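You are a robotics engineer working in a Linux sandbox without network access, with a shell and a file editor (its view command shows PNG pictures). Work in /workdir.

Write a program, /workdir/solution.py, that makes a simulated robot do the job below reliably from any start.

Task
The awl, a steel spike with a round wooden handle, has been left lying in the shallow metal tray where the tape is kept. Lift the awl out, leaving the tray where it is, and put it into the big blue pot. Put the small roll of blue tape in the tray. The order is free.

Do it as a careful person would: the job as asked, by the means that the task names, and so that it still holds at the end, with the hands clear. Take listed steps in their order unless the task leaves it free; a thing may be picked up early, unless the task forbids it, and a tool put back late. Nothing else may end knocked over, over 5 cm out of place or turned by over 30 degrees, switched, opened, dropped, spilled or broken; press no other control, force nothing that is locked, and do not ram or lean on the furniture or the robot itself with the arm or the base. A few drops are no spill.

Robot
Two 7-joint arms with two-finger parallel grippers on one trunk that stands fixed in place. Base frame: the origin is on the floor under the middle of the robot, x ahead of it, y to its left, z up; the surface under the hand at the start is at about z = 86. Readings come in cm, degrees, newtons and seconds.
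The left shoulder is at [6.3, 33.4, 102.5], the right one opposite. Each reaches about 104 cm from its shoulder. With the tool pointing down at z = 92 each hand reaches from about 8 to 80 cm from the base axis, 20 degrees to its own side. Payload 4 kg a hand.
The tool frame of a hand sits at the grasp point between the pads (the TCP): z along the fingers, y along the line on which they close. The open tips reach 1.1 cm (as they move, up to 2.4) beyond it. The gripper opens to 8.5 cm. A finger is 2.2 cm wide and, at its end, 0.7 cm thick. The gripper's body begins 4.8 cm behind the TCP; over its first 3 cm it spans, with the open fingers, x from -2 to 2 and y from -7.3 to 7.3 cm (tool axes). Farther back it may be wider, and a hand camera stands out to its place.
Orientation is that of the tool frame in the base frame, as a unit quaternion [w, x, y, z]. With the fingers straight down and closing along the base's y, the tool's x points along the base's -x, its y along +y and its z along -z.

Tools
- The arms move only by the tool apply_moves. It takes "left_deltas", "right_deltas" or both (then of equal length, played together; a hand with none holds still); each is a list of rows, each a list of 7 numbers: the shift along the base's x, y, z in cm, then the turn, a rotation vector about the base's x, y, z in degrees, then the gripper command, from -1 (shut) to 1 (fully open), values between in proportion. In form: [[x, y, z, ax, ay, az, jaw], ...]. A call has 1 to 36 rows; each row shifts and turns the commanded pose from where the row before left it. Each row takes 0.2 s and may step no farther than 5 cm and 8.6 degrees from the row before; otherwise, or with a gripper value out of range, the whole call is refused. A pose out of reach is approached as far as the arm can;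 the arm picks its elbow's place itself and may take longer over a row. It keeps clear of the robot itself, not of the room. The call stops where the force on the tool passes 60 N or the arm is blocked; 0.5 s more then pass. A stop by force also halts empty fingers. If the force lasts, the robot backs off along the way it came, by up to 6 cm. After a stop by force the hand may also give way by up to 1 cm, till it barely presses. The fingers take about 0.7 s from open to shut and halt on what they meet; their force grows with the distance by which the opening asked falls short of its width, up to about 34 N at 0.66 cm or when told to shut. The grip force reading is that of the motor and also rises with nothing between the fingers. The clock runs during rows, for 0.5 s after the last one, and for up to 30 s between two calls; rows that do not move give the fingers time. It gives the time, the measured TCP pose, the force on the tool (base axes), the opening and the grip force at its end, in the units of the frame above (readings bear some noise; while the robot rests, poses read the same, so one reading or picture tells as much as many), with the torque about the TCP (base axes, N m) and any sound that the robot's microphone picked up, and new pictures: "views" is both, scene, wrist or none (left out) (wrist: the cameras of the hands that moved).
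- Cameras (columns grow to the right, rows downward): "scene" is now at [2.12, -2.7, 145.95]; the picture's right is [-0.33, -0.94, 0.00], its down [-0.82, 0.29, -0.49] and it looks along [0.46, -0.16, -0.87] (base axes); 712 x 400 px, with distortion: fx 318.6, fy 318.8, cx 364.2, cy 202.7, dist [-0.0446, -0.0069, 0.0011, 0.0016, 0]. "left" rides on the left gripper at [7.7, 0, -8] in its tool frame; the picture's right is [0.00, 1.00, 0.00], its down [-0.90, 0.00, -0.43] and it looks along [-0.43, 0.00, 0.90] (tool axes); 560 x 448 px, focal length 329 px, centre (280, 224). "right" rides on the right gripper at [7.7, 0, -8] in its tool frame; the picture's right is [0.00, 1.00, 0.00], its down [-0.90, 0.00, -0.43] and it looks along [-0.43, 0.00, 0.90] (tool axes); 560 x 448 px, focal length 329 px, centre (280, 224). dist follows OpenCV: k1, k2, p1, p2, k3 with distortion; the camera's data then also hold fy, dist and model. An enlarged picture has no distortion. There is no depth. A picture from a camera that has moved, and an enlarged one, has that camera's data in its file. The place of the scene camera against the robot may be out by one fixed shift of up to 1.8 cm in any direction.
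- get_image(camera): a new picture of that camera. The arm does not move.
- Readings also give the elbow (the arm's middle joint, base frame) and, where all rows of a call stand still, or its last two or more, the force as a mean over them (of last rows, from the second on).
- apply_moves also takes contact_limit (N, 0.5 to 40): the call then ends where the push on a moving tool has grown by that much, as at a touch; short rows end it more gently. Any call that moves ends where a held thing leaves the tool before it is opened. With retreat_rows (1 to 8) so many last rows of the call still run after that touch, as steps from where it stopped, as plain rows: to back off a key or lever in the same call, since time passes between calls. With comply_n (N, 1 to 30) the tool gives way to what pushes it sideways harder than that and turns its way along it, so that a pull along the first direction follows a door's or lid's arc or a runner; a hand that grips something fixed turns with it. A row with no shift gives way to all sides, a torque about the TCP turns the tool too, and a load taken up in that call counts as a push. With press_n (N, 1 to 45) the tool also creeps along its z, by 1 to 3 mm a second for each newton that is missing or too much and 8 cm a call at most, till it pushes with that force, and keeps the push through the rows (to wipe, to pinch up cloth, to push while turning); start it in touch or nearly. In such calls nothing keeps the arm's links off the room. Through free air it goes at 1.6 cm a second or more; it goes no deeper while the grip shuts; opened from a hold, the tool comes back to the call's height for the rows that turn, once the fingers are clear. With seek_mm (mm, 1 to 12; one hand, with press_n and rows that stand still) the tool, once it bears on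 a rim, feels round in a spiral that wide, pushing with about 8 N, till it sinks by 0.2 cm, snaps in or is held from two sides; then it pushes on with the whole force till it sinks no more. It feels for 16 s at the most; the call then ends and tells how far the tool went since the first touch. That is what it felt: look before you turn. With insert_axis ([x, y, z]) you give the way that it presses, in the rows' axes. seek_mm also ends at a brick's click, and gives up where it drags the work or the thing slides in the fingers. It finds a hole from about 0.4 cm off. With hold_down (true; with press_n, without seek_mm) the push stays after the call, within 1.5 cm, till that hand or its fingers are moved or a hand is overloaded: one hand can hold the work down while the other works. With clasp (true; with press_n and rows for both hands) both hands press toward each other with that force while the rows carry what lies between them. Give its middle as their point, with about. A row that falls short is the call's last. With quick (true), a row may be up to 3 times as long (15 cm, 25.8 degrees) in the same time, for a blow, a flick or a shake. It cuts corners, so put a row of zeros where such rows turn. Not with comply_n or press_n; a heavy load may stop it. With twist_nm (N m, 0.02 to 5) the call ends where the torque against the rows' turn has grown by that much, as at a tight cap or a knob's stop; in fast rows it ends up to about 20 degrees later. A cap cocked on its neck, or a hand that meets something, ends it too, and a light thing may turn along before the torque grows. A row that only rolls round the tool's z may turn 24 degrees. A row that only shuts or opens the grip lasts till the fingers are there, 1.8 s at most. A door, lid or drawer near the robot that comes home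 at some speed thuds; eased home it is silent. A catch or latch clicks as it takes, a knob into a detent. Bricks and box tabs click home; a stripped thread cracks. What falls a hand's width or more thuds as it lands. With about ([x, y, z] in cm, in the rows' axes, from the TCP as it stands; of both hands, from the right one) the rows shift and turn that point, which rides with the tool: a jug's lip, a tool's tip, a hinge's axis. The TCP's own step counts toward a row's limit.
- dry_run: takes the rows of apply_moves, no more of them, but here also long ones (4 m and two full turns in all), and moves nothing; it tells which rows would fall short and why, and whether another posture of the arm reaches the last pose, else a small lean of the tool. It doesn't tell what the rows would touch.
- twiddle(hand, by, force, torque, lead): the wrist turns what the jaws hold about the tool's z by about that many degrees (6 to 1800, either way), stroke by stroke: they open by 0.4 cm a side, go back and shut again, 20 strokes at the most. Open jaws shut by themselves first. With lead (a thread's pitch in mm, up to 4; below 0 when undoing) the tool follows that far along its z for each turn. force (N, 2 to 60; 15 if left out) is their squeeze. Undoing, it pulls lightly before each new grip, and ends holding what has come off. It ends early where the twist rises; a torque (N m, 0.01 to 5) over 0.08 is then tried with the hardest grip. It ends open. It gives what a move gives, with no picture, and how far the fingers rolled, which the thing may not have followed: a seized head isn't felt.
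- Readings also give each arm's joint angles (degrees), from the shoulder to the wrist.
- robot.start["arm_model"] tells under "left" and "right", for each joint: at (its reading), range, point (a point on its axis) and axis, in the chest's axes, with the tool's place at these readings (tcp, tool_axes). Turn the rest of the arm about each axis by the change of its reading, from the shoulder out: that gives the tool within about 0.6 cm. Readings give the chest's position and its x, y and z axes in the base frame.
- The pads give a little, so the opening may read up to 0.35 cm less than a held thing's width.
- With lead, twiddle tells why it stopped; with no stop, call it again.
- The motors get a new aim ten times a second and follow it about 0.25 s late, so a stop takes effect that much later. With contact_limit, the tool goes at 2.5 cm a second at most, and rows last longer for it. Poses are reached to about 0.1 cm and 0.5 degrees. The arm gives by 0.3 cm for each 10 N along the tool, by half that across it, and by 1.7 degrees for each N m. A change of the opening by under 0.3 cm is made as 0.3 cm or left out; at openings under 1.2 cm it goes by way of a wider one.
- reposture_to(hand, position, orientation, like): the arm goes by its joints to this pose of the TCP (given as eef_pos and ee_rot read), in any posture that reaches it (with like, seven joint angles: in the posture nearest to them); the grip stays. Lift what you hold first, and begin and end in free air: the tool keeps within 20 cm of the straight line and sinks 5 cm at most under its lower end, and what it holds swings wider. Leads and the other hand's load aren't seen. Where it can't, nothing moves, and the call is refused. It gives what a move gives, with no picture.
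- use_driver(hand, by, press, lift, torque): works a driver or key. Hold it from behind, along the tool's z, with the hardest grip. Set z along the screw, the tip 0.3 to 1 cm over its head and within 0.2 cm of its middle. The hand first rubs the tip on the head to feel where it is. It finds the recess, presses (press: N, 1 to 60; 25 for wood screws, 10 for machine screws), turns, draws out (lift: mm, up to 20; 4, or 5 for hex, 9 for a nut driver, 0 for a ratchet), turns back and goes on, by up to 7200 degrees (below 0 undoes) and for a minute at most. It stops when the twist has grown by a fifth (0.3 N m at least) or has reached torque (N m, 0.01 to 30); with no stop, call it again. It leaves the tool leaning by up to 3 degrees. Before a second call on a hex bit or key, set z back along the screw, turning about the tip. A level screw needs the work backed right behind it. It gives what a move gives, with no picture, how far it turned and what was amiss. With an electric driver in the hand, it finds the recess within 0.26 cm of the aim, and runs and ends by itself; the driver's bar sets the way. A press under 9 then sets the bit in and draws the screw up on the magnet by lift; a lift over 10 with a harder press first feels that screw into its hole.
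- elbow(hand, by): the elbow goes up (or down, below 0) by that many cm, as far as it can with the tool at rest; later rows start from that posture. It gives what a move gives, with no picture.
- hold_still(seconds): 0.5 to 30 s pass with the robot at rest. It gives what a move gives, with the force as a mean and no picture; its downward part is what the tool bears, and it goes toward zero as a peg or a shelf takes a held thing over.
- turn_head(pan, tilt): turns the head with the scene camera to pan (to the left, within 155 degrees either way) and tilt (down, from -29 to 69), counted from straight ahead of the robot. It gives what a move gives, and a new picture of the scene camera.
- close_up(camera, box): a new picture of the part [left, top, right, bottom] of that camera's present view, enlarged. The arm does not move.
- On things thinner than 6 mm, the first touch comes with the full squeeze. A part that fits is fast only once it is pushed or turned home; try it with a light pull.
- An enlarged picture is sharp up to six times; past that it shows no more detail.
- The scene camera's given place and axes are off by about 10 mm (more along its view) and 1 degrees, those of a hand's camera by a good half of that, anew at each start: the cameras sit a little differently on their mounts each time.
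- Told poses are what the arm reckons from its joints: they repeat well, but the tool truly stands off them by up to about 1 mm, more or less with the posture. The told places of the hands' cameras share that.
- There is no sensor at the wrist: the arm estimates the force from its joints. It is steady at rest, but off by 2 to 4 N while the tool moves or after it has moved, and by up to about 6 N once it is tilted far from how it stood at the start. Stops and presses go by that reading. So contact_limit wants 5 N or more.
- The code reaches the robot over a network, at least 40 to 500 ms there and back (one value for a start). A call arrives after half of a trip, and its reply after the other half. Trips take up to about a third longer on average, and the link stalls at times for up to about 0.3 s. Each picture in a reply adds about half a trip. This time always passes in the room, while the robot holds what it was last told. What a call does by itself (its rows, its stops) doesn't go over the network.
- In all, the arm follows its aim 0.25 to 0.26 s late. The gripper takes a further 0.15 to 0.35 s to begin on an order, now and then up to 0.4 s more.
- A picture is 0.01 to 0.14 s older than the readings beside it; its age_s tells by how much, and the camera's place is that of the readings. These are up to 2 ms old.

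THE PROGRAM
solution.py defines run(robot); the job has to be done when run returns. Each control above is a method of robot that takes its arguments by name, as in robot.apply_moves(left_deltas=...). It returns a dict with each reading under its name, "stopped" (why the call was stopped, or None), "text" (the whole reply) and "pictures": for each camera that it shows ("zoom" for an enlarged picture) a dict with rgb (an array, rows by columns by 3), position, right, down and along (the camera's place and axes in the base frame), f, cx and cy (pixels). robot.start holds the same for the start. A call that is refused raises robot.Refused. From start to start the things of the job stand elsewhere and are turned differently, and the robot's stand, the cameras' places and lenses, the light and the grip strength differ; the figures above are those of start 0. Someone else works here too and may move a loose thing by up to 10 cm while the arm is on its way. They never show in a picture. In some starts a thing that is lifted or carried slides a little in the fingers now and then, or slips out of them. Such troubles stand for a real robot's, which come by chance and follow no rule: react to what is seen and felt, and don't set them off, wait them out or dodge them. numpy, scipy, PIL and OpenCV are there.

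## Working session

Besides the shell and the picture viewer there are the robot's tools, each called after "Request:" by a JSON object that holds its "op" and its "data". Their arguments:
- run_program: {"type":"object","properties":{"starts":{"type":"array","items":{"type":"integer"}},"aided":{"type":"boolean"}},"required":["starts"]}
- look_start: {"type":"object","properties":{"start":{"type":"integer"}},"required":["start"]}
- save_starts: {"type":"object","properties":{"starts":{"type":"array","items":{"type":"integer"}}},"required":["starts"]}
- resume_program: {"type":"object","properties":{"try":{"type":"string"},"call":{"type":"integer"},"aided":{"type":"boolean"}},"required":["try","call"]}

Start 0 reads:
time: 0.0
left_eef_pos: [35.77, 11.61, 115.12]
left_ee_rot: [0.0, 0.001, 1.0, 0.0]
left_ft_force: [0.0, 0.0, 0.0]
left_wrist_torque: [0.0, 0.0, 0.0]
left_gripper_width: 8.52
left_finger_force: 0.1
left_joint angles: [34.5, 7.2, -1.1, 79.4, 0.2, 93.4, 144.4]
left_elbow: [10.7, 30.41, 144.2]
right_eef_pos: [39.5, -23.54, 115.07]
right_ee_rot: [-0.001, 0.0, 1.0, 0.0]
right_ft_force: [0.0, 0.0, 0.0]
right_wrist_torque: [0.0, 0.0, 0.0]
right_gripper_width: 8.52
right_finger_force: 0.1
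right_joint angles: [-42.2, 17.3, -78.8, 80.8, 17.0, 95.5, 145.5]
right_elbow: [14.11, -41.81, 142.83]
chest position: [0.01, -0.0, 102.5]
chest axes: [[1.0, -0.0002, 0.0], [0.0002, 1.0, 0.0], [0.0, 0.0, 1.0]]
head pan, tilt: [-19.3, 60.8]
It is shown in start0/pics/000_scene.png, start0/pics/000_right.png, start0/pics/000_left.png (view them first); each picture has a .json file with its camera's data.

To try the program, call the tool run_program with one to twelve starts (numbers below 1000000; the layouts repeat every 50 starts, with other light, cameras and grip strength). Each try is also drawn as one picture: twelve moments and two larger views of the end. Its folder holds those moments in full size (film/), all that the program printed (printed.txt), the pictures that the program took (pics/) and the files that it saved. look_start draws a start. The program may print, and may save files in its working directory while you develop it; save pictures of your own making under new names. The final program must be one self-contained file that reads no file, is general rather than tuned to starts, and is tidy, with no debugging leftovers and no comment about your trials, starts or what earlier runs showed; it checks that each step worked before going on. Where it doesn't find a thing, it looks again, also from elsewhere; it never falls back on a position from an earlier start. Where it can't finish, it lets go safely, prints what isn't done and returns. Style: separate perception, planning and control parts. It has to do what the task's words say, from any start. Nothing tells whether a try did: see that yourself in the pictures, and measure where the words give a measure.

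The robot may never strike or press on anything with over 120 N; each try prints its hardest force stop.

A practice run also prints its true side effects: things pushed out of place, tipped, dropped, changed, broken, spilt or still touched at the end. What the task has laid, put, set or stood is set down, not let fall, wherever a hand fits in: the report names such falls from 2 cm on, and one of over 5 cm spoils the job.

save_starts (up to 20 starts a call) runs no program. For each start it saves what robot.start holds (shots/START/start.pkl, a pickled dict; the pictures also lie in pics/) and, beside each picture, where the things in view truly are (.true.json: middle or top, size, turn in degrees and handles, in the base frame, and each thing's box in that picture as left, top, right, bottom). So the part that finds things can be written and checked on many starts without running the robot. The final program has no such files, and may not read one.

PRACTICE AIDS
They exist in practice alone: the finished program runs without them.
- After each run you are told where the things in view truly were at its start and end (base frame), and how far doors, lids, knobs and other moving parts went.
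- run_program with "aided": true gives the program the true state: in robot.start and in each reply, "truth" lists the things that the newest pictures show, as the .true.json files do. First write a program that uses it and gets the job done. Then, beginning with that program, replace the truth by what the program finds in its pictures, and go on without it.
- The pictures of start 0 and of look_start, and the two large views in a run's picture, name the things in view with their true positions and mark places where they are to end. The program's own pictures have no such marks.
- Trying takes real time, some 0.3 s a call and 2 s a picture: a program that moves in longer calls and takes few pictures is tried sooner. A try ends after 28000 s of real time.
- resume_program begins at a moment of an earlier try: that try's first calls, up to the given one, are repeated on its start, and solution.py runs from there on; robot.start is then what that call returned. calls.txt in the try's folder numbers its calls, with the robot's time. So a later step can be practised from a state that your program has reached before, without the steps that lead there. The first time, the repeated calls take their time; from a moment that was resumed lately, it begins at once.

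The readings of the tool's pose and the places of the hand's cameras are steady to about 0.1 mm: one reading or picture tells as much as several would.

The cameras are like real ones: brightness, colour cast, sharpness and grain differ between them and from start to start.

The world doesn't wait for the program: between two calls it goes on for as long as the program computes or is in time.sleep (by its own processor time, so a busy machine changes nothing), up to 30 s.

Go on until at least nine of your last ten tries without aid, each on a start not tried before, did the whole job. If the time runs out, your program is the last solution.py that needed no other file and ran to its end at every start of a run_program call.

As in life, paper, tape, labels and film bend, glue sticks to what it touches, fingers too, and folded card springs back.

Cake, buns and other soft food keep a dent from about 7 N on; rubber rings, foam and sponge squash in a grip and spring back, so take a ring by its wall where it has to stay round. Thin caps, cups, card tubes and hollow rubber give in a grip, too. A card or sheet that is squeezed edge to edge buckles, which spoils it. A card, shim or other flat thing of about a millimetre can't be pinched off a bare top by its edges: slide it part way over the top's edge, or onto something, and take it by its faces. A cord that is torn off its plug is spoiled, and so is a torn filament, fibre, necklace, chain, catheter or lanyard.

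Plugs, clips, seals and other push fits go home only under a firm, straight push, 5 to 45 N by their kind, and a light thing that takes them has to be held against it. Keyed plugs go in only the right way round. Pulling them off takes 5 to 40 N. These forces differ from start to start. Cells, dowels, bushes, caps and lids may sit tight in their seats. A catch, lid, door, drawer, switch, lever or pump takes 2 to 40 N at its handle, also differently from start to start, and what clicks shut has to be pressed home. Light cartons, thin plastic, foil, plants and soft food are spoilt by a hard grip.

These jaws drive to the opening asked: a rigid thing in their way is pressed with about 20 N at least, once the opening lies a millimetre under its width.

```bash
cd /workdir; ls -laR . | head -50; cat start0/pics/*.json
```

```text
.:
total 16
drwxr-xr-x  4 agent agent 4096 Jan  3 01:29 .
drwxr-xr-x 22 root  root  4096 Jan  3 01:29 ..
drwxr-xr-x  2 agent agent 4096 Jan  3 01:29 pics
drwxr-xr-x  3 agent agent 4096 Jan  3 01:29 start0

./pics:
total 8
drwxr-xr-x 2 agent agent 4096 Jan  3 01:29 .
drwxr-xr-x 4 agent agent 4096 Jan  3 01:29 ..

./start0:
total 12
drwxr-xr-x 3 agent agent 4096 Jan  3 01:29 .
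drwxr-xr-x 4 agent agent 4096 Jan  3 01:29 ..
drwxr-xr-x 2 agent agent 4096 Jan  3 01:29 pics

./start0/pics:
total 1240
drwxr-xr-x 2 agent agent   4096 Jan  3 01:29 .
drwxr-xr-x 3 agent agent   4096 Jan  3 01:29 ..
-rw-r--r-- 1 agent agent    193 Jan  1  1970 000_left.json
-rw-r--r-- 1 agent agent 404584 Jan  1  1970 000_left.png
-rw-r--r-- 1 agent agent    192 Jan  1  1970 000_right.json
-rw-r--r-- 1 agent agent 385067 Jan  1  1970 000_right.png
-rw-r--r-- 1 agent agent    273 Jan  1  1970 000_scene.json
-rw-r--r-- 1 agent agent 452892 Jan  1  1970 000_scene.png
{"position": [28.08, 11.68, 123.27], "right": [0.0015, 1.0, 0.0012], "down": [0.9027, -0.0018, 0.4303], "along": [0.4303, 0.0004, -0.9027], "f": 328.8, "cx": 280.0, "cy": 224.0, "age_s": 0.027}{"position": [31.64, -23.56, 123.1], "right": [0.001, 1.0, 0.0018], "down": [0.9031, -0.0017, 0.4293], "along": [0.4293, 0.0012, -0.9031], "f": 328.8, "cx": 280.0, "cy": 224.0, "age_s": 0.021}{"position": [2.12, -2.7, 145.95], "right": [-0.3306, -0.9438, 0.0], "down": [-0.824, 0.2886, -0.4875], "along": [0.4601, -0.1611, -0.8731], "f": 318.6, "cx": 364.2, "cy": 202.7, "fy": 318.8, "dist": [-0.0446, -0.0069, 0.0011, 0.0016, 0], "model": "radial", "age_s": 0.028}
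```

View /workdir/start0/pics/000_scene.png

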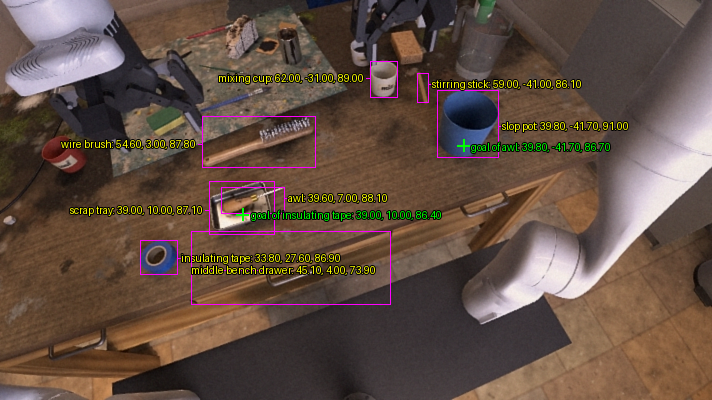

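View /workdir/start0/pics/000_right.png

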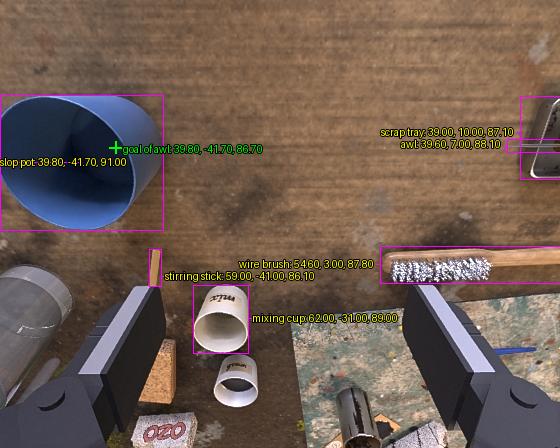

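View /workdir/start0/pics/000_left.png

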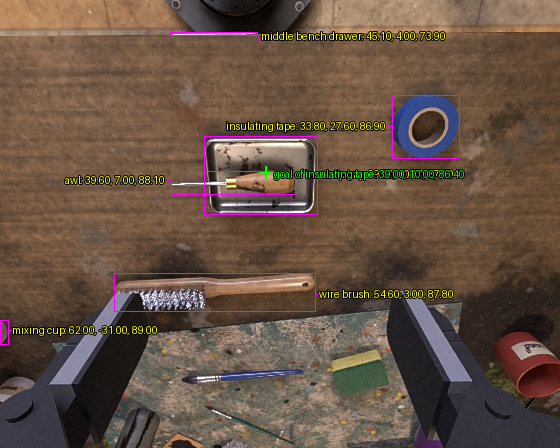

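Request:
{"op": "save_starts", "data": {"starts": [0,1,2,3,4,5,6,7,8,9,10,11,12,13,14,15,16,17,18,19]}}

```text
shots/0: start.pkl, pics/000_scene.true.json, pics/000_right.true.json, pics/000_left.true.json
shots/1: start.pkl, pics/000_scene.true.json, pics/000_right.true.json, pics/000_left.true.json
shots/2: start.pkl, pics/000_scene.true.json, pics/000_right.true.json, pics/000_left.true.json
shots/3: start.pkl, pics/000_scene.true.json, pics/000_right.true.json, pics/000_left.true.json
shots/4: start.pkl, pics/000_scene.true.json, pics/000_right.true.json, pics/000_left.true.json
shots/5: start.pkl, pics/000_scene.true.json, pics/000_right.true.json, pics/000_left.true.json
shots/6: start.pkl, pics/000_scene.true.json, pics/000_right.true.json, pics/000_left.true.json
shots/7: start.pkl, pics/000_scene.true.json, pics/000_right.true.json, pics/000_left.true.json
shots/8: start.pkl, pics/000_scene.true.json, pics/000_right.true.json, pics/000_left.true.json
shots/9: start.pkl, pics/000_scene.true.json, pics/000_right.true.json, pics/000_left.true.json
shots/10: start.pkl, pics/000_scene.true.json, pics/000_right.true.json, pics/000_left.true.json
shots/11: start.pkl, pics/000_scene.true.json, pics/000_right.true.json, pics/000_left.true.json
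shots/12: start.pkl, pics/000_scene.true.json, pics/000_right.true.json, pics/000_left.true.json
shots/13: start.pkl, pics/000_scene.true.json, pics/000_right.true.json, pics/000_left.true.json
shots/14: start.pkl, pics/000_scene.true.json, pics/000_right.true.json, pics/000_left.true.json
shots/15: start.pkl, pics/000_scene.true.json, pics/000_right.true.json, pics/000_left.true.json
shots/16: start.pkl, pics/000_scene.true.json, pics/000_right.true.json, pics/000_left.true.json
shots/17: start.pkl, pics/000_scene.true.json, pics/000_right.true.json, pics/000_left.true.json
shots/18: start.pkl, pics/000_scene.true.json, pics/000_right.true.json, pics/000_left.true.json
shots/19: start.pkl, pics/000_scene.true.json, pics/000_right.true.json, pics/000_left.true.json
```

```bash
cd /workdir; ls shots/0 shots/0/pics; cat shots/0/pics/000_scene.true.json; echo; cat shots/0/pics/000_left.true.json; python3 -c "
import pickle
d=pickle.load(open('shots/0/start.pkl','rb'))
for k,v in d.items():
    if k=='pictures':
        for c,p in v.items(): print(c,{a:(b if a!='rgb' else b.shape) for a,b in p.items()})
    else: print(k,repr(v))
"; nproc; free -g; python3 -c "import cv2,scipy,numpy;print(cv2.__version__,scipy.__version__,numpy.__version__)"; pip list 2>/dev/null
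```

```text
shots/0:
pics
start.pkl

shots/0/pics:
000_left.json
000_left.png
000_left.true.json
000_right.json
000_right.png
000_right.true.json
000_scene.json
000_scene.png
000_scene.true.json
{"time_s": 0.0, "things": [{"name": "awl", "centre": [39.6, 7.0, 88.1], "size": [13.6, 2.6, 2.6], "yaw": -91.0, "tilt": 11, "foot_top_z": [86.0, 90.3], "box": [221, 187, 284, 213]}, {"name": "slop pot", "centre": [39.8, -41.7, 91.0], "size": [11.6, 11.3, 10.0], "yaw": 35.0, "tilt": 0, "foot_top_z": [86.0, 96.0], "box": [437, 90, 498, 157]}, {"name": "insulating tape", "centre": [33.8, 27.6, 86.9], "size": [6.2, 6.2, 1.9], "yaw": 28.0, "tilt": 0, "foot_top_z": [86.0, 87.9], "box": [140, 240, 177, 274]}, {"name": "scrap tray", "top": [39.0, 10.0, 86.4], "size": [11.4, 7.9], "yaw": -90.0}, {"name": "scrap tray", "centre": [39.0, 10.0, 87.1], "size": [12.0, 8.5, 2.2], "yaw": -90.0, "tilt": 0, "foot_top_z": [86.0, 88.2], "box": [209, 181, 274, 234]}, {"name": "wire brush", "centre": [54.6, 3.0, 87.8], "size": [26.6, 3.0, 4.0], "yaw": -87.0, "tilt": 178, "foot_top_z": [85.5, 90.1], "handles": [[54.1, 10.6, 86.6]], "box": [202, 116, 315, 167]}, {"name": "mixing cup", "centre": [62.0, -31.0, 89.0], "size": [6.8, 6.6, 6.0], "yaw": -90.0, "tilt": 0, "foot_top_z": [86.0, 92.0], "box": [370, 61, 397, 97]}, {"name": "stirring stick", "centre": [59.0, -41.0, 86.1], "size": [11.4, 1.0, 0.2], "yaw": -15.0, "tilt": 0, "foot_top_z": [86.0, 86.2], "box": [417, 73, 428, 102]}, {"name": "middle bench drawer", "centre": [45.1, 4.0, 73.9], "handles": [[24.5, 4.0, 75.9]], "moves": "slides", "axis": [-1.0, 0.0, 0.0], "now": 0.0, "shut_open": [0.0, 33.0], "box": [191, 231, 390, 304]}]}
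{"time_s": 0.0, "things": [{"name": "awl", "centre": [39.6, 7.0, 88.1], "size": [13.6, 2.6, 2.6], "yaw": -91.0, "tilt": 11, "foot_top_z": [86.0, 90.3], "box": [171, 171, 295, 194]}, {"name": "slop pot", "centre": [39.8, -41.7, 91.0], "size": [11.6, 11.3, 10.0], "yaw": 35.0, "tilt": 0, "foot_top_z": [86.0, 96.0]}, {"name": "insulating tape", "centre": [33.8, 27.6, 86.9], "size": [6.2, 6.2, 1.9], "yaw": 28.0, "tilt": 0, "foot_top_z": [86.0, 87.9], "box": [392, 95, 459, 158]}, {"name": "scrap tray", "top": [39.0, 10.0, 86.4], "size": [11.4, 7.9], "yaw": -90.0}, {"name": "scrap tray", "centre": [39.0, 10.0, 87.1], "size": [12.0, 8.5, 2.2], "yaw": -90.0, "tilt": 0, "foot_top_z": [86.0, 88.2], "box": [204, 136, 317, 214]}, {"name": "wire brush", "centre": [54.6, 3.0, 87.8], "size": [26.6, 3.0, 4.0], "yaw": -87.0, "tilt": 178, "foot_top_z": [85.5, 90.1], "handles": [[54.1, 10.6, 86.6]], "box": [114, 273, 315, 311]}, {"name": "mixing cup", "centre": [62.0, -31.0, 89.0], "size": [6.8, 6.6, 6.0], "yaw": -90.0, "tilt": 0, "foot_top_z": [86.0, 92.0], "box": [0, 320, 8, 344]}, {"name": "stirring stick", "centre": [59.0, -41.0, 86.1], "size": [11.4, 1.0, 0.2], "yaw": -15.0, "tilt": 0, "foot_top_z": [86.0, 86.2]}, {"name": "middle bench drawer", "centre": [45.1, 4.0, 73.9], "handles": [[24.5, 4.0, 75.9]], "moves": "slides", "axis": [-1.0, 0.0, 0.0], "now": 0.0, "shut_open": [0.0, 33.0], "box": [170, 32, 257, 35]}]}stopped None
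text 'time: 0.0\nleft_eef_pos: [35.77, 11.61, 115.12]\nleft_ee_rot: [0.0, 0.001, 1.0, 0.0]\nleft_ft_force: [0.0, 0.0, 0.0]\nleft_wrist_torque: [0.0, 0.0, 0.0]\nleft_gripper_width: 8.52\nleft_finger_force: 0.1\nleft_joint angles: [34.5, 7.2, -1.1, 79.4, 0.2, 93.4, 144.4]\nleft_elbow: [10.7, 30.41, 144.2]\nright_eef_pos: [39.5, -23.54, 115.07]\nright_ee_rot: [-0.001, 0.0, 1.0, 0.0]\nright_ft_force: [0.0, 0.0, 0.0]\nright_wrist_torque: [0.0, 0.0, 0.0]\nright_gripper_width: 8.52\nright_finger_force: 0.1\nright_joint angles: [-42.2, 17.3, -78.8, 80.8, 17.0, 95.5, 145.5]\nright_elbow: [14.11, -41.81, 142.83]\nchest position: [0.01, -0.0, 102.5]\nchest axes: [[1.0, -0.0002, 0.0], [0.0002, 1.0, 0.0], [0.0, 0.0, 1.0]]\nhead pan, tilt: [-19.3, 60.8]'
time 0.0
left_eef_pos [35.77, 11.61, 115.12]
left_ee_rot [0.0, 0.001, 1.0, 0.0]
left_ft_force [0.0, 0.0, 0.0]
left_wrist_torque [0.0, 0.0, 0.0]
left_gripper_width 8.52
left_finger_force 0.1
left_joint angles [34.5, 7.2, -1.1, 79.4, 0.2, 93.4, 144.4]
left_elbow [10.7, 30.41, 144.2]
right_eef_pos [39.5, -23.54, 115.07]
right_ee_rot [-0.001, 0.0, 1.0, 0.0]
right_ft_force [0.0, 0.0, 0.0]
right_wrist_torque [0.0, 0.0, 0.0]
right_gripper_width 8.52
right_finger_force 0.1
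right_joint angles [-42.2, 17.3, -78.8, 80.8, 17.0, 95.5, 145.5]
right_elbow [14.11, -41.81, 142.83]
chest position [0.01, -0.0, 102.5]
chest axes [[1.0, -0.0002, 0.0], [0.0002, 1.0, 0.0], [0.0, 0.0, 1.0]]
head pan, tilt [-19.3, 60.8]
scene {'position': array([  2.12,  -2.7 , 145.95]), 'right': array([-0.3306, -0.9438,  0.    ]), 'down': array([-0.824 ,  0.2886, -0.4875]), 'along': array([ 0.4601, -0.1611, -0.8731]), 'f': 318.6, 'cx': 364.2, 'cy': 202.7, 'fy': 318.8, 'dist': array([-0.0446, -0.0069,  0.0011,  0.0016,  0.    ]), 'model': 'radial', 'age_s': 0.028, 'rgb': (400, 712, 3)}
right {'position': array([ 31.64, -23.56, 123.1 ]), 'right': array([0.001 , 1.    , 0.0018]), 'down': array([ 0.9031, -0.0017,  0.4293]), 'along': array([ 0.4293,  0.0012, -0.9031]), 'f': 328.8, 'cx': 280.0, 'cy': 224.0, 'age_s': 0.021, 'rgb': (448, 560, 3)}
left {'position': array([ 28.08,  11.68, 123.27]), 'right': array([0.0015, 1.    , 0.0012]), 'down': array([ 0.9027, -0.0018,  0.4303]), 'along': array([ 4.303e-01,  4.000e-04, -9.027e-01]), 'f': 328.8, 'cx': 280.0, 'cy': 224.0, 'age_s': 0.027, 'rgb': (448, 560, 3)}
arm_model {'left': {'at': [34.51, 7.23, -1.15, 79.4, 0.15, 93.39, 144.4], 'range': [[-175.0, 175.0], [-126.0, 126.0], [-175.0, 175.0], [2.0, 145.0], [-175.0, 175.0], [-117.0, 117.0], [-175.0, 175.0]], 'point': [[6.0, 33.0, -12.84], [6.3, 33.44, 0.0], [8.85, 32.47, 20.87], [10.66, 30.45, 41.74], [27.2, 17.81, 42.97], [35.78, 11.63, 43.59], [35.77, 11.62, 26.85]], 'axis': [[0.0, 0.0, -1.0], [0.5666, 0.824, 0.0], [0.1037, -0.0713, 0.992], [0.5829, 0.8126, -0.0025], [0.8112, -0.5817, 0.0588], [0.5827, 0.8127, 0.0001], [-0.0001, 0.0003, -1.0]], 'slides': [False, False, False, False, False, False, False], 'tcp': [35.76, 11.62, 12.64], 'tool_axes': [[-1.0, 0.0008, 0.0001], [0.0008,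 1.0, 0.0003], [-0.0001, 0.0003, -1.0]]}, 'right': {'at': [-42.2, 17.29, -78.83, 80.81, 16.96, 95.52, 145.52], 'range': [[-175.0, 175.0], [-126.0, 126.0], [-175.0, 175.0], [2.0, 145.0], [-175.0, 175.0], [-117.0, 117.0], [-175.0, 175.0]], 'point': [[6.0, -33.0, -12.84], [5.64, -33.4, 0.0], [9.84, -38.07, 20.09], [14.12, -41.78, 40.36], [30.87, -29.55, 42.54], [39.55, -23.57, 43.55], [39.52, -23.55, 26.81]], 'axis': [[0.0, 0.0, 1.0], [0.6717, 0.7408, 0.0], [-0.2202, 0.1996, -0.9548], [-0.5638, 0.7727, 0.2916], [-0.8209, -0.563, -0.0956], [-0.5657, 0.8246, 0.0014], [0.0013, -0.0008, 1.0]], 'slides': [False, False, False, False, False, False, False], 'tcp': [39.5, -23.54, 12.6], 'tool_axes': [[-1.0, 0.0005, 0.0013], [0.0005, 1.0, 0.0008], [-0.0013, 0.0008, -1.0]]}}
2
               total        used        free      shared  buff/cache   available
Mem:               3           0           3           0           0           3
Swap:              0           0           0
4.12.0 1.16.1 2.3.5
```

Request:
{"op": "save_starts", "data": {"starts": [20,21,22,23,24,25,26,27,28,29]}}

```text
shots/20: start.pkl, pics/000_scene.true.json, pics/000_right.true.json, pics/000_left.true.json
shots/21: start.pkl, pics/000_scene.true.json, pics/000_right.true.json, pics/000_left.true.json
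shots/22: start.pkl, pics/000_scene.true.json, pics/000_right.true.json, pics/000_left.true.json
shots/23: start.pkl, pics/000_scene.true.json, pics/000_right.true.json, pics/000_left.true.json
shots/24: start.pkl, pics/000_scene.true.json, pics/000_right.true.json, pics/000_left.true.json
shots/25: start.pkl, pics/000_scene.true.json, pics/000_right.true.json, pics/000_left.true.json
shots/26: start.pkl, pics/000_scene.true.json, pics/000_right.true.json, pics/000_left.true.json
shots/27: start.pkl, pics/000_scene.true.json, pics/000_right.true.json, pics/000_left.true.json
shots/28: start.pkl, pics/000_scene.true.json, pics/000_right.true.json, pics/000_left.true.json
shots/29: start.pkl, pics/000_scene.true.json, pics/000_right.true.json, pics/000_left.true.json
```

```bash
cd /workdir; mkdir -p dev; cat > dev/summ.py <<'E'
import pickle,json,glob,os,sys
import numpy as np
for s in sorted(map(int,os.listdir('shots'))):
    d=pickle.load(open(f'shots/{s}/start.pkl','rb'))
    th={}
    for c in ('scene','left','right'):
        for t in json.load(open(f'shots/{s}/pics/000_{c}.true.json'))['things']:
            if 'centre' in t: th.setdefault(t['name'],t)
    print(s,d['left_eef_pos'],d['right_eef_pos'],d['head pan, tilt'],d['chest position'],d['pictures']['scene']['position'])
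    for n,t in th.items():
        print('    ',n,t['centre'],t.get('size'),t.get('yaw'),t.get('tilt'),t.get('foot_top_z'))
E
python3 dev/summ.py
```

```text
0 [35.77, 11.61, 115.12] [39.5, -23.54, 115.07] [-19.3, 60.8] [0.01, -0.0, 102.5] [  2.12  -2.7  145.95]
     awl [39.6, 7.0, 88.1] [13.6, 2.6, 2.6] -91.0 11 [86.0, 90.3]
     slop pot [39.8, -41.7, 91.0] [11.6, 11.3, 10.0] 35.0 0 [86.0, 96.0]
     insulating tape [33.8, 27.6, 86.9] [6.2, 6.2, 1.9] 28.0 0 [86.0, 87.9]
     scrap tray [39.0, 10.0, 87.1] [12.0, 8.5, 2.2] -90.0 0 [86.0, 88.2]
     wire brush [54.6, 3.0, 87.8] [26.6, 3.0, 4.0] -87.0 178 [85.5, 90.1]
     mixing cup [62.0, -31.0, 89.0] [6.8, 6.6, 6.0] -90.0 0 [86.0, 92.0]
     stirring stick [59.0, -41.0, 86.1] [11.4, 1.0, 0.2] -15.0 0 [86.0, 86.2]
     middle bench drawer [45.1, 4.0, 73.9] None None None None
1 [36.07, 10.78, 115.14] [38.97, -24.44, 118.71] [-25.1, 64.5] [0.01, -0.01, 102.47] [  1.24  -3.21 145.44]
     awl [39.6, 2.0, 88.1] [13.6, 2.6, 2.6] -91.0 11 [86.0, 90.3]
     slop pot [38.8, -35.2, 91.0] [11.6, 11.3, 10.0] 116.0 0 [86.0, 96.0]
     insulating tape [35.1, 19.2, 86.9] [6.2, 6.2, 1.9] -106.0 0 [86.0, 87.9]
     scrap tray [39.0, 5.0, 87.1] [12.0, 8.5, 2.2] -90.0 0 [86.0, 88.2]
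     wire brush [54.6, -2.0, 87.8] [26.6, 3.0, 4.0] -87.0 178 [85.5, 90.1]
     mixing cup [62.0, -36.0, 89.0] [6.8, 6.6, 6.0] -90.0 0 [86.0, 92.0]
     middle bench drawer [45.1, -1.0, 73.9] None None None None
     stirring stick [59.0, -46.0, 86.1] [11.4, 1.0, 0.2] -15.0 0 [86.0, 86.2]
     sponge [70.0, 19.0, 87.6] None None None None
2 [41.72, 19.28, 115.18] [34.77, -14.25, 122.8] [1.3, 46.4] [0.01, -0.01, 102.47] [  4.7    0.23 148.29]
     awl [39.6, 7.0, 88.1] [13.6, 2.6, 2.6] -91.0 11 [86.0, 90.3]
     slop pot [42.1, -22.9, 91.0] [11.6, 11.3, 10.0] -99.0 0 [86.0, 96.0]
     insulating tape [38.7, 22.5, 86.9] [6.2, 6.2, 1.9] -159.0 0 [86.0, 87.9]
     scrap tray [39.0, 10.0, 87.1] [12.0, 8.5, 2.2] -90.0 0 [86.0, 88.2]
     wire brush [54.6, 3.0, 87.8] [26.6, 3.0, 4.0] -87.0 178 [85.5, 90.1]
     sponge [70.0, 24.0, 87.6] None None None None
     blue mop brush [71.4, 6.0, 86.8] [19.0, 1.4, 1.4] -86.0 9 [85.8, 87.8]
     middle bench drawer [45.1, 4.0, 73.9] None None None None
3 [33.4, 17.28, 122.01] [35.14, -13.38, 120.93] [7.9, 41.3] [0.01, 0.01, 102.47] [  5.2    1.5  149.23]
     awl [44.6, 7.0, 88.1] [13.6, 2.6, 2.6] -91.0 11 [86.0, 90.3]
     slop pot [46.6, -33.0, 91.0] [11.6, 11.3, 10.0] -169.0 0 [86.0, 96.0]
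     insulating tape [57.8, 39.5, 86.9] [6.2, 6.2, 1.9] -125.0 0 [86.0, 87.9]
     scrap tray [44.0, 10.0, 87.1] [12.0, 8.5, 2.2] -90.0 0 [86.0, 88.2]
     wire brush [59.6, 3.0, 87.8] [26.6, 3.0, 4.0] -87.0 178 [85.5, 90.1]
4 [36.17, 10.22, 120.36] [38.2, -25.67, 117.62] [-15.2, 57.3] [0.01, 0.0, 102.48] [  2.84  -2.29 146.46]
     awl [44.6, 2.0, 88.1] [13.6, 2.6, 2.6] -91.0 11 [86.0, 90.3]
     slop pot [46.1, -30.4, 91.0] [11.6, 11.3, 10.0] 177.0 0 [86.0, 96.0]
     insulating tape [32.3, 20.0, 86.9] [6.2, 6.2, 1.9] -3.0 0 [86.0, 87.9]
     scrap tray [44.0, 5.0, 87.1] [12.0, 8.5, 2.2] -90.0 0 [86.0, 88.2]
     mixing cup [67.0, -36.0, 89.0] [6.8, 6.6, 6.0] -90.0 0 [86.0, 92.0]
     wire brush [59.6, -2.0, 87.8] [26.6, 3.0, 4.0] -87.0 178 [85.5, 90.1]
5 [37.37, 4.72, 122.09] [35.32, -29.53, 119.96] [-8.6, 61.7] [-0.01, 0.0, 102.48] [  2.35  -1.2  145.83]
     awl [39.6, -3.0, 88.1] [13.6, 2.6, 2.6] -91.0 11 [86.0, 90.3]
     slop pot [39.8, -33.9, 91.0] [11.6, 11.3, 10.0] -161.0 0 [86.0, 96.0]
     insulating tape [34.9, 12.2, 86.9] [6.2, 6.2, 1.9] -165.0 0 [86.0, 87.9]
     scrap tray [39.0, 0.0, 87.1] [12.0, 8.5, 2.2] -90.0 0 [86.0, 88.2]
     wire brush [54.6, -7.0, 87.8] [26.6, 3.0, 4.0] -87.0 178 [85.5, 90.1]
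     mixing cup [62.0, -41.0, 89.0] [6.8, 6.6, 6.0] -90.0 0 [86.0, 92.0]
6 [41.95, 18.88, 115.15] [34.32, -15.43, 121.74] [15.9, 64.3] [0.0, -0.0, 102.47] [  1.7    2.08 145.47]
     awl [44.6, 2.0, 88.1] [13.6, 2.6, 2.6] -91.0 11 [86.0, 90.3]
     slop pot [43.4, -16.6, 91.0] [11.6, 11.3, 10.0] 23.0 0 [86.0, 96.0]
     insulating tape [40.0, 35.3, 86.9] [6.2, 6.2, 1.9] 50.0 0 [86.0, 87.9]
     scrap tray [44.0, 5.0, 87.1] [12.0, 8.5, 2.2] -90.0 0 [86.0, 88.2]
     wire brush [59.6, -2.0, 87.8] [26.6, 3.0, 4.0] -87.0 178 [85.5, 90.1]
     sponge [75.0, 19.0, 87.6] None None None None
7 [42.14, 18.42, 115.1] [34.13, -15.8, 118.67] [11.8, 63.3] [0.0, 0.0, 102.47] [  2.     1.59 145.61]
     awl [44.6, 2.0, 88.1] [13.6, 2.6, 2.6] -91.0 11 [86.0, 90.3]
     slop pot [37.6, -27.3, 91.0] [11.6, 11.3, 10.0] -129.0 0 [86.0, 96.0]
     insulating tape [43.6, 37.8, 86.9] [6.2, 6.2, 1.9] -166.0 0 [86.0, 87.9]
     scrap tray [44.0, 5.0, 87.1] [12.0, 8.5, 2.2] -90.0 0 [86.0, 88.2]
     wire brush [59.6, -2.0, 87.8] [26.6, 3.0, 4.0] -87.0 178 [85.5, 90.1]
     sponge [75.0, 19.0, 87.6] None None None None
8 [45.77, 3.55, 115.09] [34.89, -29.91, 122.73] [-0.8, 53.4] [-0.01, 0.01, 102.46] [ 3.7400e+00 -1.3000e-01  1.4708e+02]
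     awl [34.6, -3.0, 88.1] [13.6, 2.6, 2.6] -91.0 11 [86.0, 90.3]
     slop pot [24.8, -38.6, 91.0] [11.6, 11.3, 10.0] -177.0 0 [86.0, 96.0]
     insulating tape [26.6, 31.5, 86.9] [6.2, 6.2, 1.9] -114.0 0 [86.0, 87.9]
     scrap tray [34.0, 0.0, 87.1] [12.0, 8.5, 2.2] -90.0 0 [86.0, 88.2]
     wire brush [49.6, -7.0, 87.8] [26.6, 3.0, 4.0] -87.0 178 [85.5, 90.1]
     sponge [65.0, 14.0, 87.6] None None None None
     blue mop brush [66.4, -4.0, 86.8] [19.0, 1.4, 1.4] -86.0 9 [85.8, 87.8]
     mixing cup [57.0, -41.0, 89.0] [6.8, 6.6, 6.0] -90.0 0 [86.0, 92.0]
     middle bench drawer [40.1, -6.0, 73.9] None None None None
     green paint brush [79.0, -3.1, 86.6] [18.4, 0.6, 0.6] -126.0 9 [86.1, 87.0]
     craft mat [78.8, 0.4, 86.1] [64.9, 51.8, 0.3] -90.0 0 [86.0, 86.3]
9 [35.66, 11.95, 120.28] [33.14, -17.78, 118.13] [15.7, 60.8] [-0.0, -0.02, 102.49] [  2.28   2.21 145.95]
     awl [34.6, -3.0, 88.1] [13.6, 2.6, 2.6] -91.0 11 [86.0, 90.3]
     slop pot [38.2, -21.5, 91.0] [11.6, 11.3, 10.0] 73.0 0 [86.0, 96.0]
     insulating tape [23.9, 21.6, 86.9] [6.2, 6.2, 1.9] 33.0 0 [86.0, 87.9]
     wire brush [49.6, -7.0, 87.8] [26.6, 3.0, 4.0] -87.0 178 [85.5, 90.1]
     scrap tray [34.0, 0.0, 87.1] [12.0, 8.5, 2.2] -90.0 0 [86.0, 88.2]
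     sponge [65.0, 14.0, 87.6] None None None None
     mixing cup [57.0, -41.0, 89.0] [6.8, 6.6, 6.0] -90.0 0 [86.0, 92.0]
10 [36.3, 10.09, 115.2] [39.76, -23.14, 115.12] [7.5, 53.4] [0.02, 0.0, 102.48] [  3.67   1.23 147.09]
     awl [39.6, 2.0, 88.1] [13.6, 2.6, 2.6] -91.0 11 [86.0, 90.3]
     slop pot [37.4, -18.4, 91.0] [11.6, 11.3, 10.0] -131.0 0 [86.0, 96.0]
     insulating tape [49.9, 18.1, 86.9] [6.2, 6.2, 1.9] -11.0 0 [86.0, 87.9]
     scrap tray [39.0, 5.0, 87.1] [12.0, 8.5, 2.2] -90.0 0 [86.0, 88.2]
     wire brush [54.6, -2.0, 87.8] [26.6, 3.0, 4.0] -87.0 178 [85.5, 90.1]
     mixing cup [62.0, -36.0, 89.0] [6.8, 6.6, 6.0] -90.0 0 [86.0, 92.0]
     stirring stick [59.0, -46.0, 86.1] [11.4, 1.0, 0.2] -15.0 0 [86.0, 86.2]
     middle bench drawer [45.1, -1.0, 73.9] None None None None
     sponge [70.0, 19.0, 87.6] None None None None
11 [45.98, -0.61, 115.18] [35.06, -29.8, 118.86] [-15.7, 51.0] [0.0, 0.01, 102.49] [  3.73  -2.62 147.48]
     awl [34.6, -3.0, 88.1] [13.6, 2.6, 2.6] -91.0 11 [86.0, 90.3]
     slop pot [34.1, -46.5, 91.0] [11.6, 11.3, 10.0] 34.0 0 [86.0, 96.0]
     insulating tape [38.6, 29.1, 86.9] [6.2, 6.2, 1.9] -12.0 0 [86.0, 87.9]
     wire brush [49.6, -7.0, 87.8] [26.6, 3.0, 4.0] -87.0 178 [85.5, 90.1]
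     scrap tray [34.0, 0.0, 87.1] [12.0, 8.5, 2.2] -90.0 0 [86.0, 88.2]
     blue mop brush [66.4, -4.0, 86.8] [19.0, 1.4, 1.4] -86.0 9 [85.8, 87.8]
     sponge [65.0, 14.0, 87.6] None None None None
     mixing cup [57.0, -41.0, 89.0] [6.8, 6.6, 6.0] -90.0 0 [86.0, 92.0]
     middle bench drawer [40.1, -6.0, 73.9] None None None None
     green paint brush [79.0, -3.1, 86.6] [18.4, 0.6, 0.6] -126.0 9 [86.1, 87.0]
     stirring stick [54.0, -51.0, 86.1] [11.4, 1.0, 0.2] -15.0 0 [86.0, 86.2]
     craft mat [78.8, 0.3, 86.1] [64.9, 51.8, 0.3] -90.0 0 [86.0, 86.3]
12 [42.72, 16.99, 115.13] [41.36, -20.15, 115.13] [7.1, 59.8] [0.0, -0.01, 102.48] [  2.68   1.04 146.1 ]
     awl [39.6, 2.0, 88.1] [13.6, 2.6, 2.6] -91.0 11 [86.0, 90.3]
     slop pot [48.2, -27.0, 91.0] [11.6, 11.3, 10.0] -128.0 0 [86.0, 96.0]
     insulating tape [28.4, 19.0, 86.9] [6.2, 6.2, 1.9] -160.0 0 [86.0, 87.9]
     scrap tray [39.0, 5.0, 87.1] [12.0, 8.5, 2.2] -90.0 0 [86.0, 88.2]
     wire brush [54.6, -2.0, 87.8] [26.6, 3.0, 4.0] -87.0 178 [85.5, 90.1]
     mixing cup [62.0, -36.0, 89.0] [6.8, 6.6, 6.0] -90.0 0 [86.0, 92.0]
     sponge [70.0, 19.0, 87.6] None None None None
     stirring stick [59.0, -46.0, 86.1] [11.4, 1.0, 0.2] -15.0 0 [86.0, 86.2]
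     sand pot [66.5, 42.5, 89.0] [6.8, 6.6, 6.0] -90.0 0 [86.0, 92.0]
     blue mop brush [71.4, 1.0, 86.8] [19.0, 1.4, 1.4] -86.0 9 [85.8, 87.8]
13 [36.61, 8.68, 115.14] [31.44, -20.67, 123.96] [-4.6, 61.0] [-0.02, 0.0, 102.47] [  2.53  -0.65 145.93]
     awl [39.6, 2.0, 88.1] [13.6, 2.6, 2.6] -91.0 11 [86.0, 90.3]
     slop pot [34.0, -36.0, 91.0] [11.6, 11.3, 10.0] -71.0 0 [86.0, 96.0]
     insulating tape [37.9, 21.1, 86.9] [6.2, 6.2, 1.9] 150.0 0 [86.0, 87.9]
     scrap tray [39.0, 5.0, 87.1] [12.0, 8.5, 2.2] -90.0 0 [86.0, 88.2]
     wire brush [54.6, -2.0, 87.8] [26.6, 3.0, 4.0] -87.0 178 [85.5, 90.1]
     middle bench drawer [45.1, -1.0, 73.9] None None None None
     sponge [70.0, 19.0, 87.6] None None None None
14 [36.69, 8.39, 115.09] [32.71, -18.59, 121.62] [-0.1, 54.7] [0.01, -0.01, 102.48] [ 3.5500e+00 -2.0000e-02  1.4688e+02]
     awl [44.6, 2.0, 88.1] [13.6, 2.6, 2.6] -91.0 11 [86.0, 90.3]
     slop pot [53.7, -35.2, 91.0] [11.6, 11.3, 10.0] -76.0 0 [86.0, 96.0]
     insulating tape [36.7, 19.3, 86.9] [6.2, 6.2, 1.9] 125.0 0 [86.0, 87.9]
     scrap tray [44.0, 5.0, 87.1] [12.0, 8.5, 2.2] -90.0 0 [86.0, 88.2]
     wire brush [59.6, -2.0, 87.8] [26.6, 3.0, 4.0] -87.0 178 [85.5, 90.1]
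     middle bench drawer [50.1, -1.0, 73.9] None None None None
15 [36.15, 10.47, 119.47] [38.86, -24.6, 115.13] [-19.7, 63.3] [0.01, 0.0, 102.49] [  1.7   -2.62 145.6 ]
     awl [39.6, 7.0, 88.1] [13.6, 2.6, 2.6] -91.0 11 [86.0, 90.3]
     slop pot [30.5, -35.0, 91.0] [11.6, 11.3, 10.0] -172.0 0 [86.0, 96.0]
     insulating tape [50.5, 22.1, 86.9] [6.2, 6.2, 1.9] -106.0 0 [86.0, 87.9]
     scrap tray [39.0, 10.0, 87.1] [12.0, 8.5, 2.2] -90.0 0 [86.0, 88.2]
     mixing cup [62.0, -31.0, 89.0] [6.8, 6.6, 6.0] -90.0 0 [86.0, 92.0]
     wire brush [54.6, 3.0, 87.8] [26.6, 3.0, 4.0] -87.0 178 [85.5, 90.1]
     stirring stick [59.0, -41.0, 86.1] [11.4, 1.0, 0.2] -15.0 0 [86.0, 86.2]
16 [36.4, 9.57, 120.18] [41.43, -19.98, 115.1] [-14.2, 45.3] [-0.03, 0.0, 102.49] [  4.52  -2.55 148.49]
     awl [44.6, 2.0, 88.1] [13.6, 2.6, 2.6] -91.0 11 [86.0, 90.3]
     slop pot [51.8, -35.0, 91.0] [11.6, 11.3, 10.0] 129.0 0 [86.0, 96.0]
     insulating tape [58.3, 34.1, 86.9] [6.2, 6.2, 1.9] -94.0 0 [86.0, 87.9]
     scrap tray [44.0, 5.0, 87.1] [12.0, 8.5, 2.2] -90.0 0 [86.0, 88.2]
     wire brush [59.6, -2.0, 87.8] [26.6, 3.0, 4.0] -87.0 178 [85.5, 90.1]
     mixing cup [67.0, -36.0, 89.0] [6.8, 6.6, 6.0] -90.0 0 [86.0, 92.0]
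17 [35.79, 11.46, 117.37] [37.75, -26.32, 117.81] [2.7, 68.8] [-0.02, 0.0, 102.49] [  1.18   0.32 144.92]
     awl [34.6, 2.0, 88.1] [13.6, 2.6, 2.6] -91.0 11 [86.0, 90.3]
     slop pot [32.8, -35.5, 91.0] [11.6, 11.3, 10.0] -89.0 0 [86.0, 96.0]
     insulating tape [26.4, 36.0, 86.9] [6.2, 6.2, 1.9] 64.0 0 [86.0, 87.9]
     scrap tray [34.0, 5.0, 87.1] [12.0, 8.5, 2.2] -90.0 0 [86.0, 88.2]
     mixing cup [57.0, -36.0, 89.0] [6.8, 6.6, 6.0] -90.0 0 [86.0, 92.0]
     wire brush [49.6, -2.0, 87.8] [26.6, 3.0, 4.0] -87.0 178 [85.5, 90.1]
     stirring stick [54.0, -46.0, 86.1] [11.4, 1.0, 0.2] -15.0 0 [86.0, 86.2]
     sponge [65.0, 19.0, 87.6] None None None None
     wash pot [70.0, -35.0, 88.3] [6.4, 6.2, 4.5] -90.0 0 [86.0, 90.5]
     blue mop brush [66.4, 1.0, 86.8] [19.0, 1.4, 1.4] -86.0 9 [85.8, 87.8]
18 [34.71, 30.2, 120.53] [36.86, -8.02, 115.13] [7.5, 50.3] [0.01, 0.01, 102.49] [  4.1    1.29 147.61]
     awl [34.6, 7.0, 88.1] [13.6, 2.6, 2.6] -91.0 11 [86.0, 90.3]
     slop pot [36.0, -9.3, 91.0] [11.6, 11.3, 10.0] -90.0 0 [86.0, 96.0]
     insulating tape [26.4, 40.2, 86.9] [6.2, 6.2, 1.9] 55.0 0 [86.0, 87.9]
     wire brush [49.6, 3.0, 87.8] [26.6, 3.0, 4.0] -87.0 178 [85.5, 90.1]
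     scrap tray [34.0, 10.0, 87.1] [12.0, 8.5, 2.2] -90.0 0 [86.0, 88.2]
     mixing cup [57.0, -31.0, 89.0] [6.8, 6.6, 6.0] -90.0 0 [86.0, 92.0]
     blue mop brush [66.4, 6.0, 86.8] [19.0, 1.4, 1.4] -86.0 9 [85.8, 87.8]
     middle bench drawer [40.1, 4.0, 73.9] None None None None
19 [35.74, 11.65, 120.02] [41.55, -19.81, 115.14] [-17.5, 60.9] [0.01, -0.0, 102.48] [  2.2   -2.45 145.95]
     awl [39.6, 2.0, 88.1] [13.6, 2.6, 2.6] -91.0 11 [86.0, 90.3]
     slop pot [32.6, -17.2, 91.0] [11.6, 11.3, 10.0] -55.0 0 [86.0, 96.0]
     insulating tape [33.3, 22.1, 86.9] [6.2, 6.2, 1.9] 87.0 0 [86.0, 87.9]
     wire brush [54.6, -2.0, 87.8] [26.6, 3.0, 4.0] -87.0 178 [85.5, 90.1]
     scrap tray [39.0, 5.0, 87.1] [12.0, 8.5, 2.2] -90.0 0 [86.0, 88.2]
     mixing cup [62.0, -36.0, 89.0] [6.8, 6.6, 6.0] -90.0 0 [86.0, 92.0]
     stirring stick [59.0, -46.0, 86.1] [11.4, 1.0, 0.2] -15.0 0 [86.0, 86.2]
20 [34.95, 14.04, 122.68] [34.62, -14.66, 119.7] [-12.5, 55.1] [0.0, -0.02, 102.47] [  3.27  -1.97 146.81]
     awl [34.6, 2.0, 88.1] [13.6, 2.6, 2.6] -91.0 11 [86.0, 90.3]
     slop pot [34.2, -18.9, 91.0] [11.6, 11.3, 10.0] -90.0 0 [86.0, 96.0]
     insulating tape [28.8, 24.6, 86.9] [6.2, 6.2, 1.9] -147.0 0 [86.0, 87.9]
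     wire brush [49.6, -2.0, 87.8] [26.6, 3.0, 4.0] -87.0 178 [85.5, 90.1]
     scrap tray [34.0, 5.0, 87.1] [12.0, 8.5, 2.2] -90.0 0 [86.0, 88.2]
     mixing cup [57.0, -36.0, 89.0] [6.8, 6.6, 6.0] -90.0 0 [86.0, 92.0]
21 [45.69, 5.56, 115.15] [37.03, -27.29, 118.04] [-24.5, 60.8] [-0.02, 0.01, 102.49] [  1.85  -3.39 145.95]
     awl [34.6, -3.0, 88.1] [13.6, 2.6, 2.6] -91.0 11 [86.0, 90.3]
     slop pot [25.7, -30.9, 91.0] [11.6, 11.3, 10.0] -147.0 0 [86.0, 96.0]
     insulating tape [30.0, 21.1, 86.9] [6.2, 6.2, 1.9] -16.0 0 [86.0, 87.9]
     scrap tray [34.0, 0.0, 87.1] [12.0, 8.5, 2.2] -90.0 0 [86.0, 88.2]
     wire brush [49.6, -7.0, 87.8] [26.6, 3.0, 4.0] -87.0 178 [85.5, 90.1]
     sponge [65.0, 14.0, 87.6] None None None None
     blue mop brush [66.4, -4.0, 86.8] [19.0, 1.4, 1.4] -86.0 9 [85.8, 87.8]
     mixing cup [57.0, -41.0, 89.0] [6.8, 6.6, 6.0] -90.0 0 [86.0, 92.0]
     middle bench drawer [40.1, -6.0, 73.9] None None None None
     stirring stick [54.0, -51.0, 86.1] [11.4, 1.0, 0.2] -15.0 0 [86.0, 86.2]
     craft mat [78.8, 0.4, 86.1] [64.9, 51.8, 0.3] -90.0 0 [86.0, 86.3]
     green paint brush [79.0, -3.1, 86.6] [18.4, 0.6, 0.6] -126.0 9 [86.1, 87.0]
     sand pot [61.5, 37.5, 89.0] [6.8, 6.6, 6.0] -90.0 0 [86.0, 92.0]
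22 [36.97, 6.55, 115.16] [37.37, -26.9, 117.69] [-17.2, 44.7] [-0.02, -0.01, 102.47] [  4.44  -3.1  148.6 ]
     awl [44.6, -3.0, 88.1] [13.6, 2.6, 2.6] -91.0 11 [86.0, 90.3]
     slop pot [48.8, -39.9, 91.0] [11.6, 11.3, 10.0] -79.0 0 [86.0, 96.0]
     insulating tape [47.4, 18.2, 86.9] [6.2, 6.2, 1.9] -121.0 0 [86.0, 87.9]
     scrap tray [44.0, 0.0, 87.1] [12.0, 8.5, 2.2] -90.0 0 [86.0, 88.2]
     wire brush [59.6, -7.0, 87.8] [26.6, 3.0, 4.0] -87.0 178 [85.5, 90.1]
     mixing cup [67.0, -41.0, 89.0] [6.8, 6.6, 6.0] -90.0 0 [86.0, 92.0]
23 [35.54, 12.43, 115.15] [41.47, -19.85, 115.11] [-16.4, 58.8] [0.02, 0.01, 102.48] [  2.56  -2.41 146.23]
     awl [34.6, 7.0, 88.1] [13.6, 2.6, 2.6] -91.0 11 [86.0, 90.3]
     slop pot [27.0, -30.9, 91.0] [11.6, 11.3, 10.0] 22.0 0 [86.0, 96.0]
     insulating tape [44.3, 32.4, 86.9] [6.2, 6.2, 1.9] 64.0 0 [86.0, 87.9]
     scrap tray [34.0, 10.0, 87.1] [12.0, 8.5, 2.2] -90.0 0 [86.0, 88.2]
     mixing cup [57.0, -31.0, 89.0] [6.8, 6.6, 6.0] -90.0 0 [86.0, 92.0]
     wire brush [49.6, 3.0, 87.8] [26.6, 3.0, 4.0] -87.0 178 [85.5, 90.1]
     stirring stick [54.0, -41.0, 86.1] [11.4, 1.0, 0.2] -15.0 0 [86.0, 86.2]
     wash pot [70.0, -30.0, 88.3] [6.4, 6.2, 4.5] -90.0 0 [86.0, 90.5]
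     sponge [65.0, 24.0, 87.6] None None None None
     middle bench drawer [40.1, 4.0, 73.9] None None None None
     blue mop brush [66.4, 6.0, 86.8] [19.0, 1.4, 1.4] -86.0 9 [85.8, 87.8]
     rinse tin [77.2, -11.5, 90.1] [5.5, 5.5, 7.7] -90.0 0 [86.3, 94.0]
24 [37.16, 5.77, 119.58] [33.68, -16.73, 123.11] [-11.0, 52.4] [-0.01, 0.0, 102.48] [  3.71  -1.82 147.25]
     awl [39.6, 2.0, 88.1] [13.6, 2.6, 2.6] -91.0 11 [86.0, 90.3]
     slop pot [39.0, -38.8, 91.0] [11.6, 11.3, 10.0] 40.0 0 [86.0, 96.0]
     insulating tape [46.4, 34.0, 86.9] [6.2, 6.2, 1.9] -121.0 0 [86.0, 87.9]
     scrap tray [39.0, 5.0, 87.1] [12.0, 8.5, 2.2] -90.0 0 [86.0, 88.2]
     wire brush [54.6, -2.0, 87.8] [26.6, 3.0, 4.0] -87.0 178 [85.5, 90.1]
25 [45.84, 3.59, 115.1] [35.05, -29.77, 121.23] [-6.0, 61.5] [0.0, -0.0, 102.5] [  2.43  -0.85 145.86]
     awl [34.6, -3.0, 88.1] [13.6, 2.6, 2.6] -91.0 11 [86.0, 90.3]
     slop pot [38.6, -45.2, 91.0] [11.6, 11.3, 10.0] 71.0 0 [86.0, 96.0]
     insulating tape [30.9, 23.6, 86.9] [6.2, 6.2, 1.9] -64.0 0 [86.0, 87.9]
     scrap tray [34.0, 0.0, 87.1] [12.0, 8.5, 2.2] -90.0 0 [86.0, 88.2]
     wire brush [49.6, -7.0, 87.8] [26.6, 3.0, 4.0] -87.0 178 [85.5, 90.1]
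     sponge [65.0, 14.0, 87.6] None None None None
     blue mop brush [66.4, -4.0, 86.8] [19.0, 1.4, 1.4] -86.0 9 [85.8, 87.8]
     mixing cup [57.0, -41.0, 89.0] [6.8, 6.6, 6.0] -90.0 0 [86.0, 92.0]
     middle bench drawer [40.1, -6.0, 73.9] None None None None
     green paint brush [79.0, -3.1, 86.6] [18.4, 0.6, 0.6] -126.0 9 [86.1, 87.0]
     craft mat [78.8, 0.3, 86.1] [64.9, 51.8, 0.3] -90.0 0 [86.0, 86.3]
26 [35.6, 12.34, 115.13] [42.61, -17.21, 115.13] [-13.7, 50.2] [-0.0, -0.01, 102.47] [  3.91  -2.33 147.61]
     awl [44.6, 2.0, 88.1] [13.6, 2.6, 2.6] -91.0 11 [86.0, 90.3]
     slop pot [42.1, -29.0, 91.0] [11.6, 11.3, 10.0] 161.0 0 [86.0, 96.0]
     insulating tape [52.9, 28.1, 86.9] [6.2, 6.2, 1.9] 28.0 0 [86.0, 87.9]
     scrap tray [44.0, 5.0, 87.1] [12.0, 8.5, 2.2] -90.0 0 [86.0, 88.2]
     wire brush [59.6, -2.0, 87.8] [26.6, 3.0, 4.0] -87.0 178 [85.5, 90.1]
     mixing cup [67.0, -36.0, 89.0] [6.8, 6.6, 6.0] -90.0 0 [86.0, 92.0]
     middle bench drawer [50.1, -1.0, 73.9] None None None None
27 [35.25, 13.16, 117.52] [40.85, -21.15, 115.15] [-14.2, 64.5] [0.01, 0.02, 102.48] [  1.72  -1.86 145.45]
     awl [44.6, -3.0, 88.1] [13.6, 2.6, 2.6] -91.0 11 [86.0, 90.3]
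     slop pot [38.2, -19.2, 91.0] [11.6, 11.3, 10.0] 38.0 0 [86.0, 96.0]
     insulating tape [49.6, 19.8, 86.9] [6.2, 6.2, 1.9] -71.0 0 [86.0, 87.9]
     scrap tray [44.0, 0.0, 87.1] [12.0, 8.5, 2.2] -90.0 0 [86.0, 88.2]
     wire brush [59.6, -7.0, 87.8] [26.6, 3.0, 4.0] -87.0 178 [85.5, 90.1]
     mixing cup [67.0, -41.0, 89.0] [6.8, 6.6, 6.0] -90.0 0 [86.0, 92.0]
     middle bench drawer [50.1, -6.0, 73.9] None None None None
28 [37.13, 6.61, 115.13] [30.06, -22.53, 123.24] [-24.0, 45.4] [-0.0, 0.02, 102.5] [  3.92  -4.24 148.47]
     awl [44.6, -3.0, 88.1] [13.6, 2.6, 2.6] -91.0 11 [86.0, 90.3]
     slop pot [53.4, -40.0, 91.0] [11.6, 11.3, 10.0] 6.0 0 [86.0, 96.0]
     insulating tape [52.9, 12.7, 86.9] [6.2, 6.2, 1.9] -100.0 0 [86.0, 87.9]
     scrap tray [44.0, 0.0, 87.1] [12.0, 8.5, 2.2] -90.0 0 [86.0, 88.2]
     wire brush [59.6, -7.0, 87.8] [26.6, 3.0, 4.0] -87.0 178 [85.5, 90.1]
29 [34.43, 15.13, 118.86] [35.2, -13.24, 120.2] [3.6, 57.7] [-0.01, -0.02, 102.47] [  3.08   0.55 146.42]
     awl [39.6, 7.0, 88.1] [13.6, 2.6, 2.6] -91.0 11 [86.0, 90.3]
     slop pot [42.3, -27.5, 91.0] [11.6, 11.3, 10.0] 113.0 0 [86.0, 96.0]
     insulating tape [45.6, 29.2, 86.9] [6.2, 6.2, 1.9] -33.0 0 [86.0, 87.9]
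     scrap tray [39.0, 10.0, 87.1] [12.0, 8.5, 2.2] -90.0 0 [86.0, 88.2]
     wire brush [54.6, 3.0, 87.8] [26.6, 3.0, 4.0] -87.0 178 [85.5, 90.1]
```

```bash
cd /workdir; cat > dev/mont.py <<'E'
import sys,pickle,numpy as np
from PIL import Image,ImageDraw
cam=sys.argv[1]; ss=list(map(int,sys.argv[3:])); ims=[]
for s in ss:
    d=pickle.load(open(f'shots/{s}/start.pkl','rb'))
    im=Image.fromarray(d['pictures'][cam]['rgb']); ImageDraw.Draw(im).text((5,5),str(s),fill=(255,255,0)); ims.append(im)
w,h=ims[0].size; nc=3; nr=(len(ims)+nc-1)//nc
M=Image.new('RGB',(w*nc,h*nr))
for i,im in enumerate(ims): M.paste(im,(i%nc*w,i//nc*h))
M.save(sys.argv[2])
E
python3 dev/mont.py scene dev/m1.png 1 2 3 4 5 6 7 8 9 10 11 12; python3 dev/mont.py left dev/m2.png 1 2 3 4 5 6 7 8 9;  python3 dev/mont.py right dev/m3.png 1 2 3 4 5 6 7 8 9
```

```text
(no output)
```

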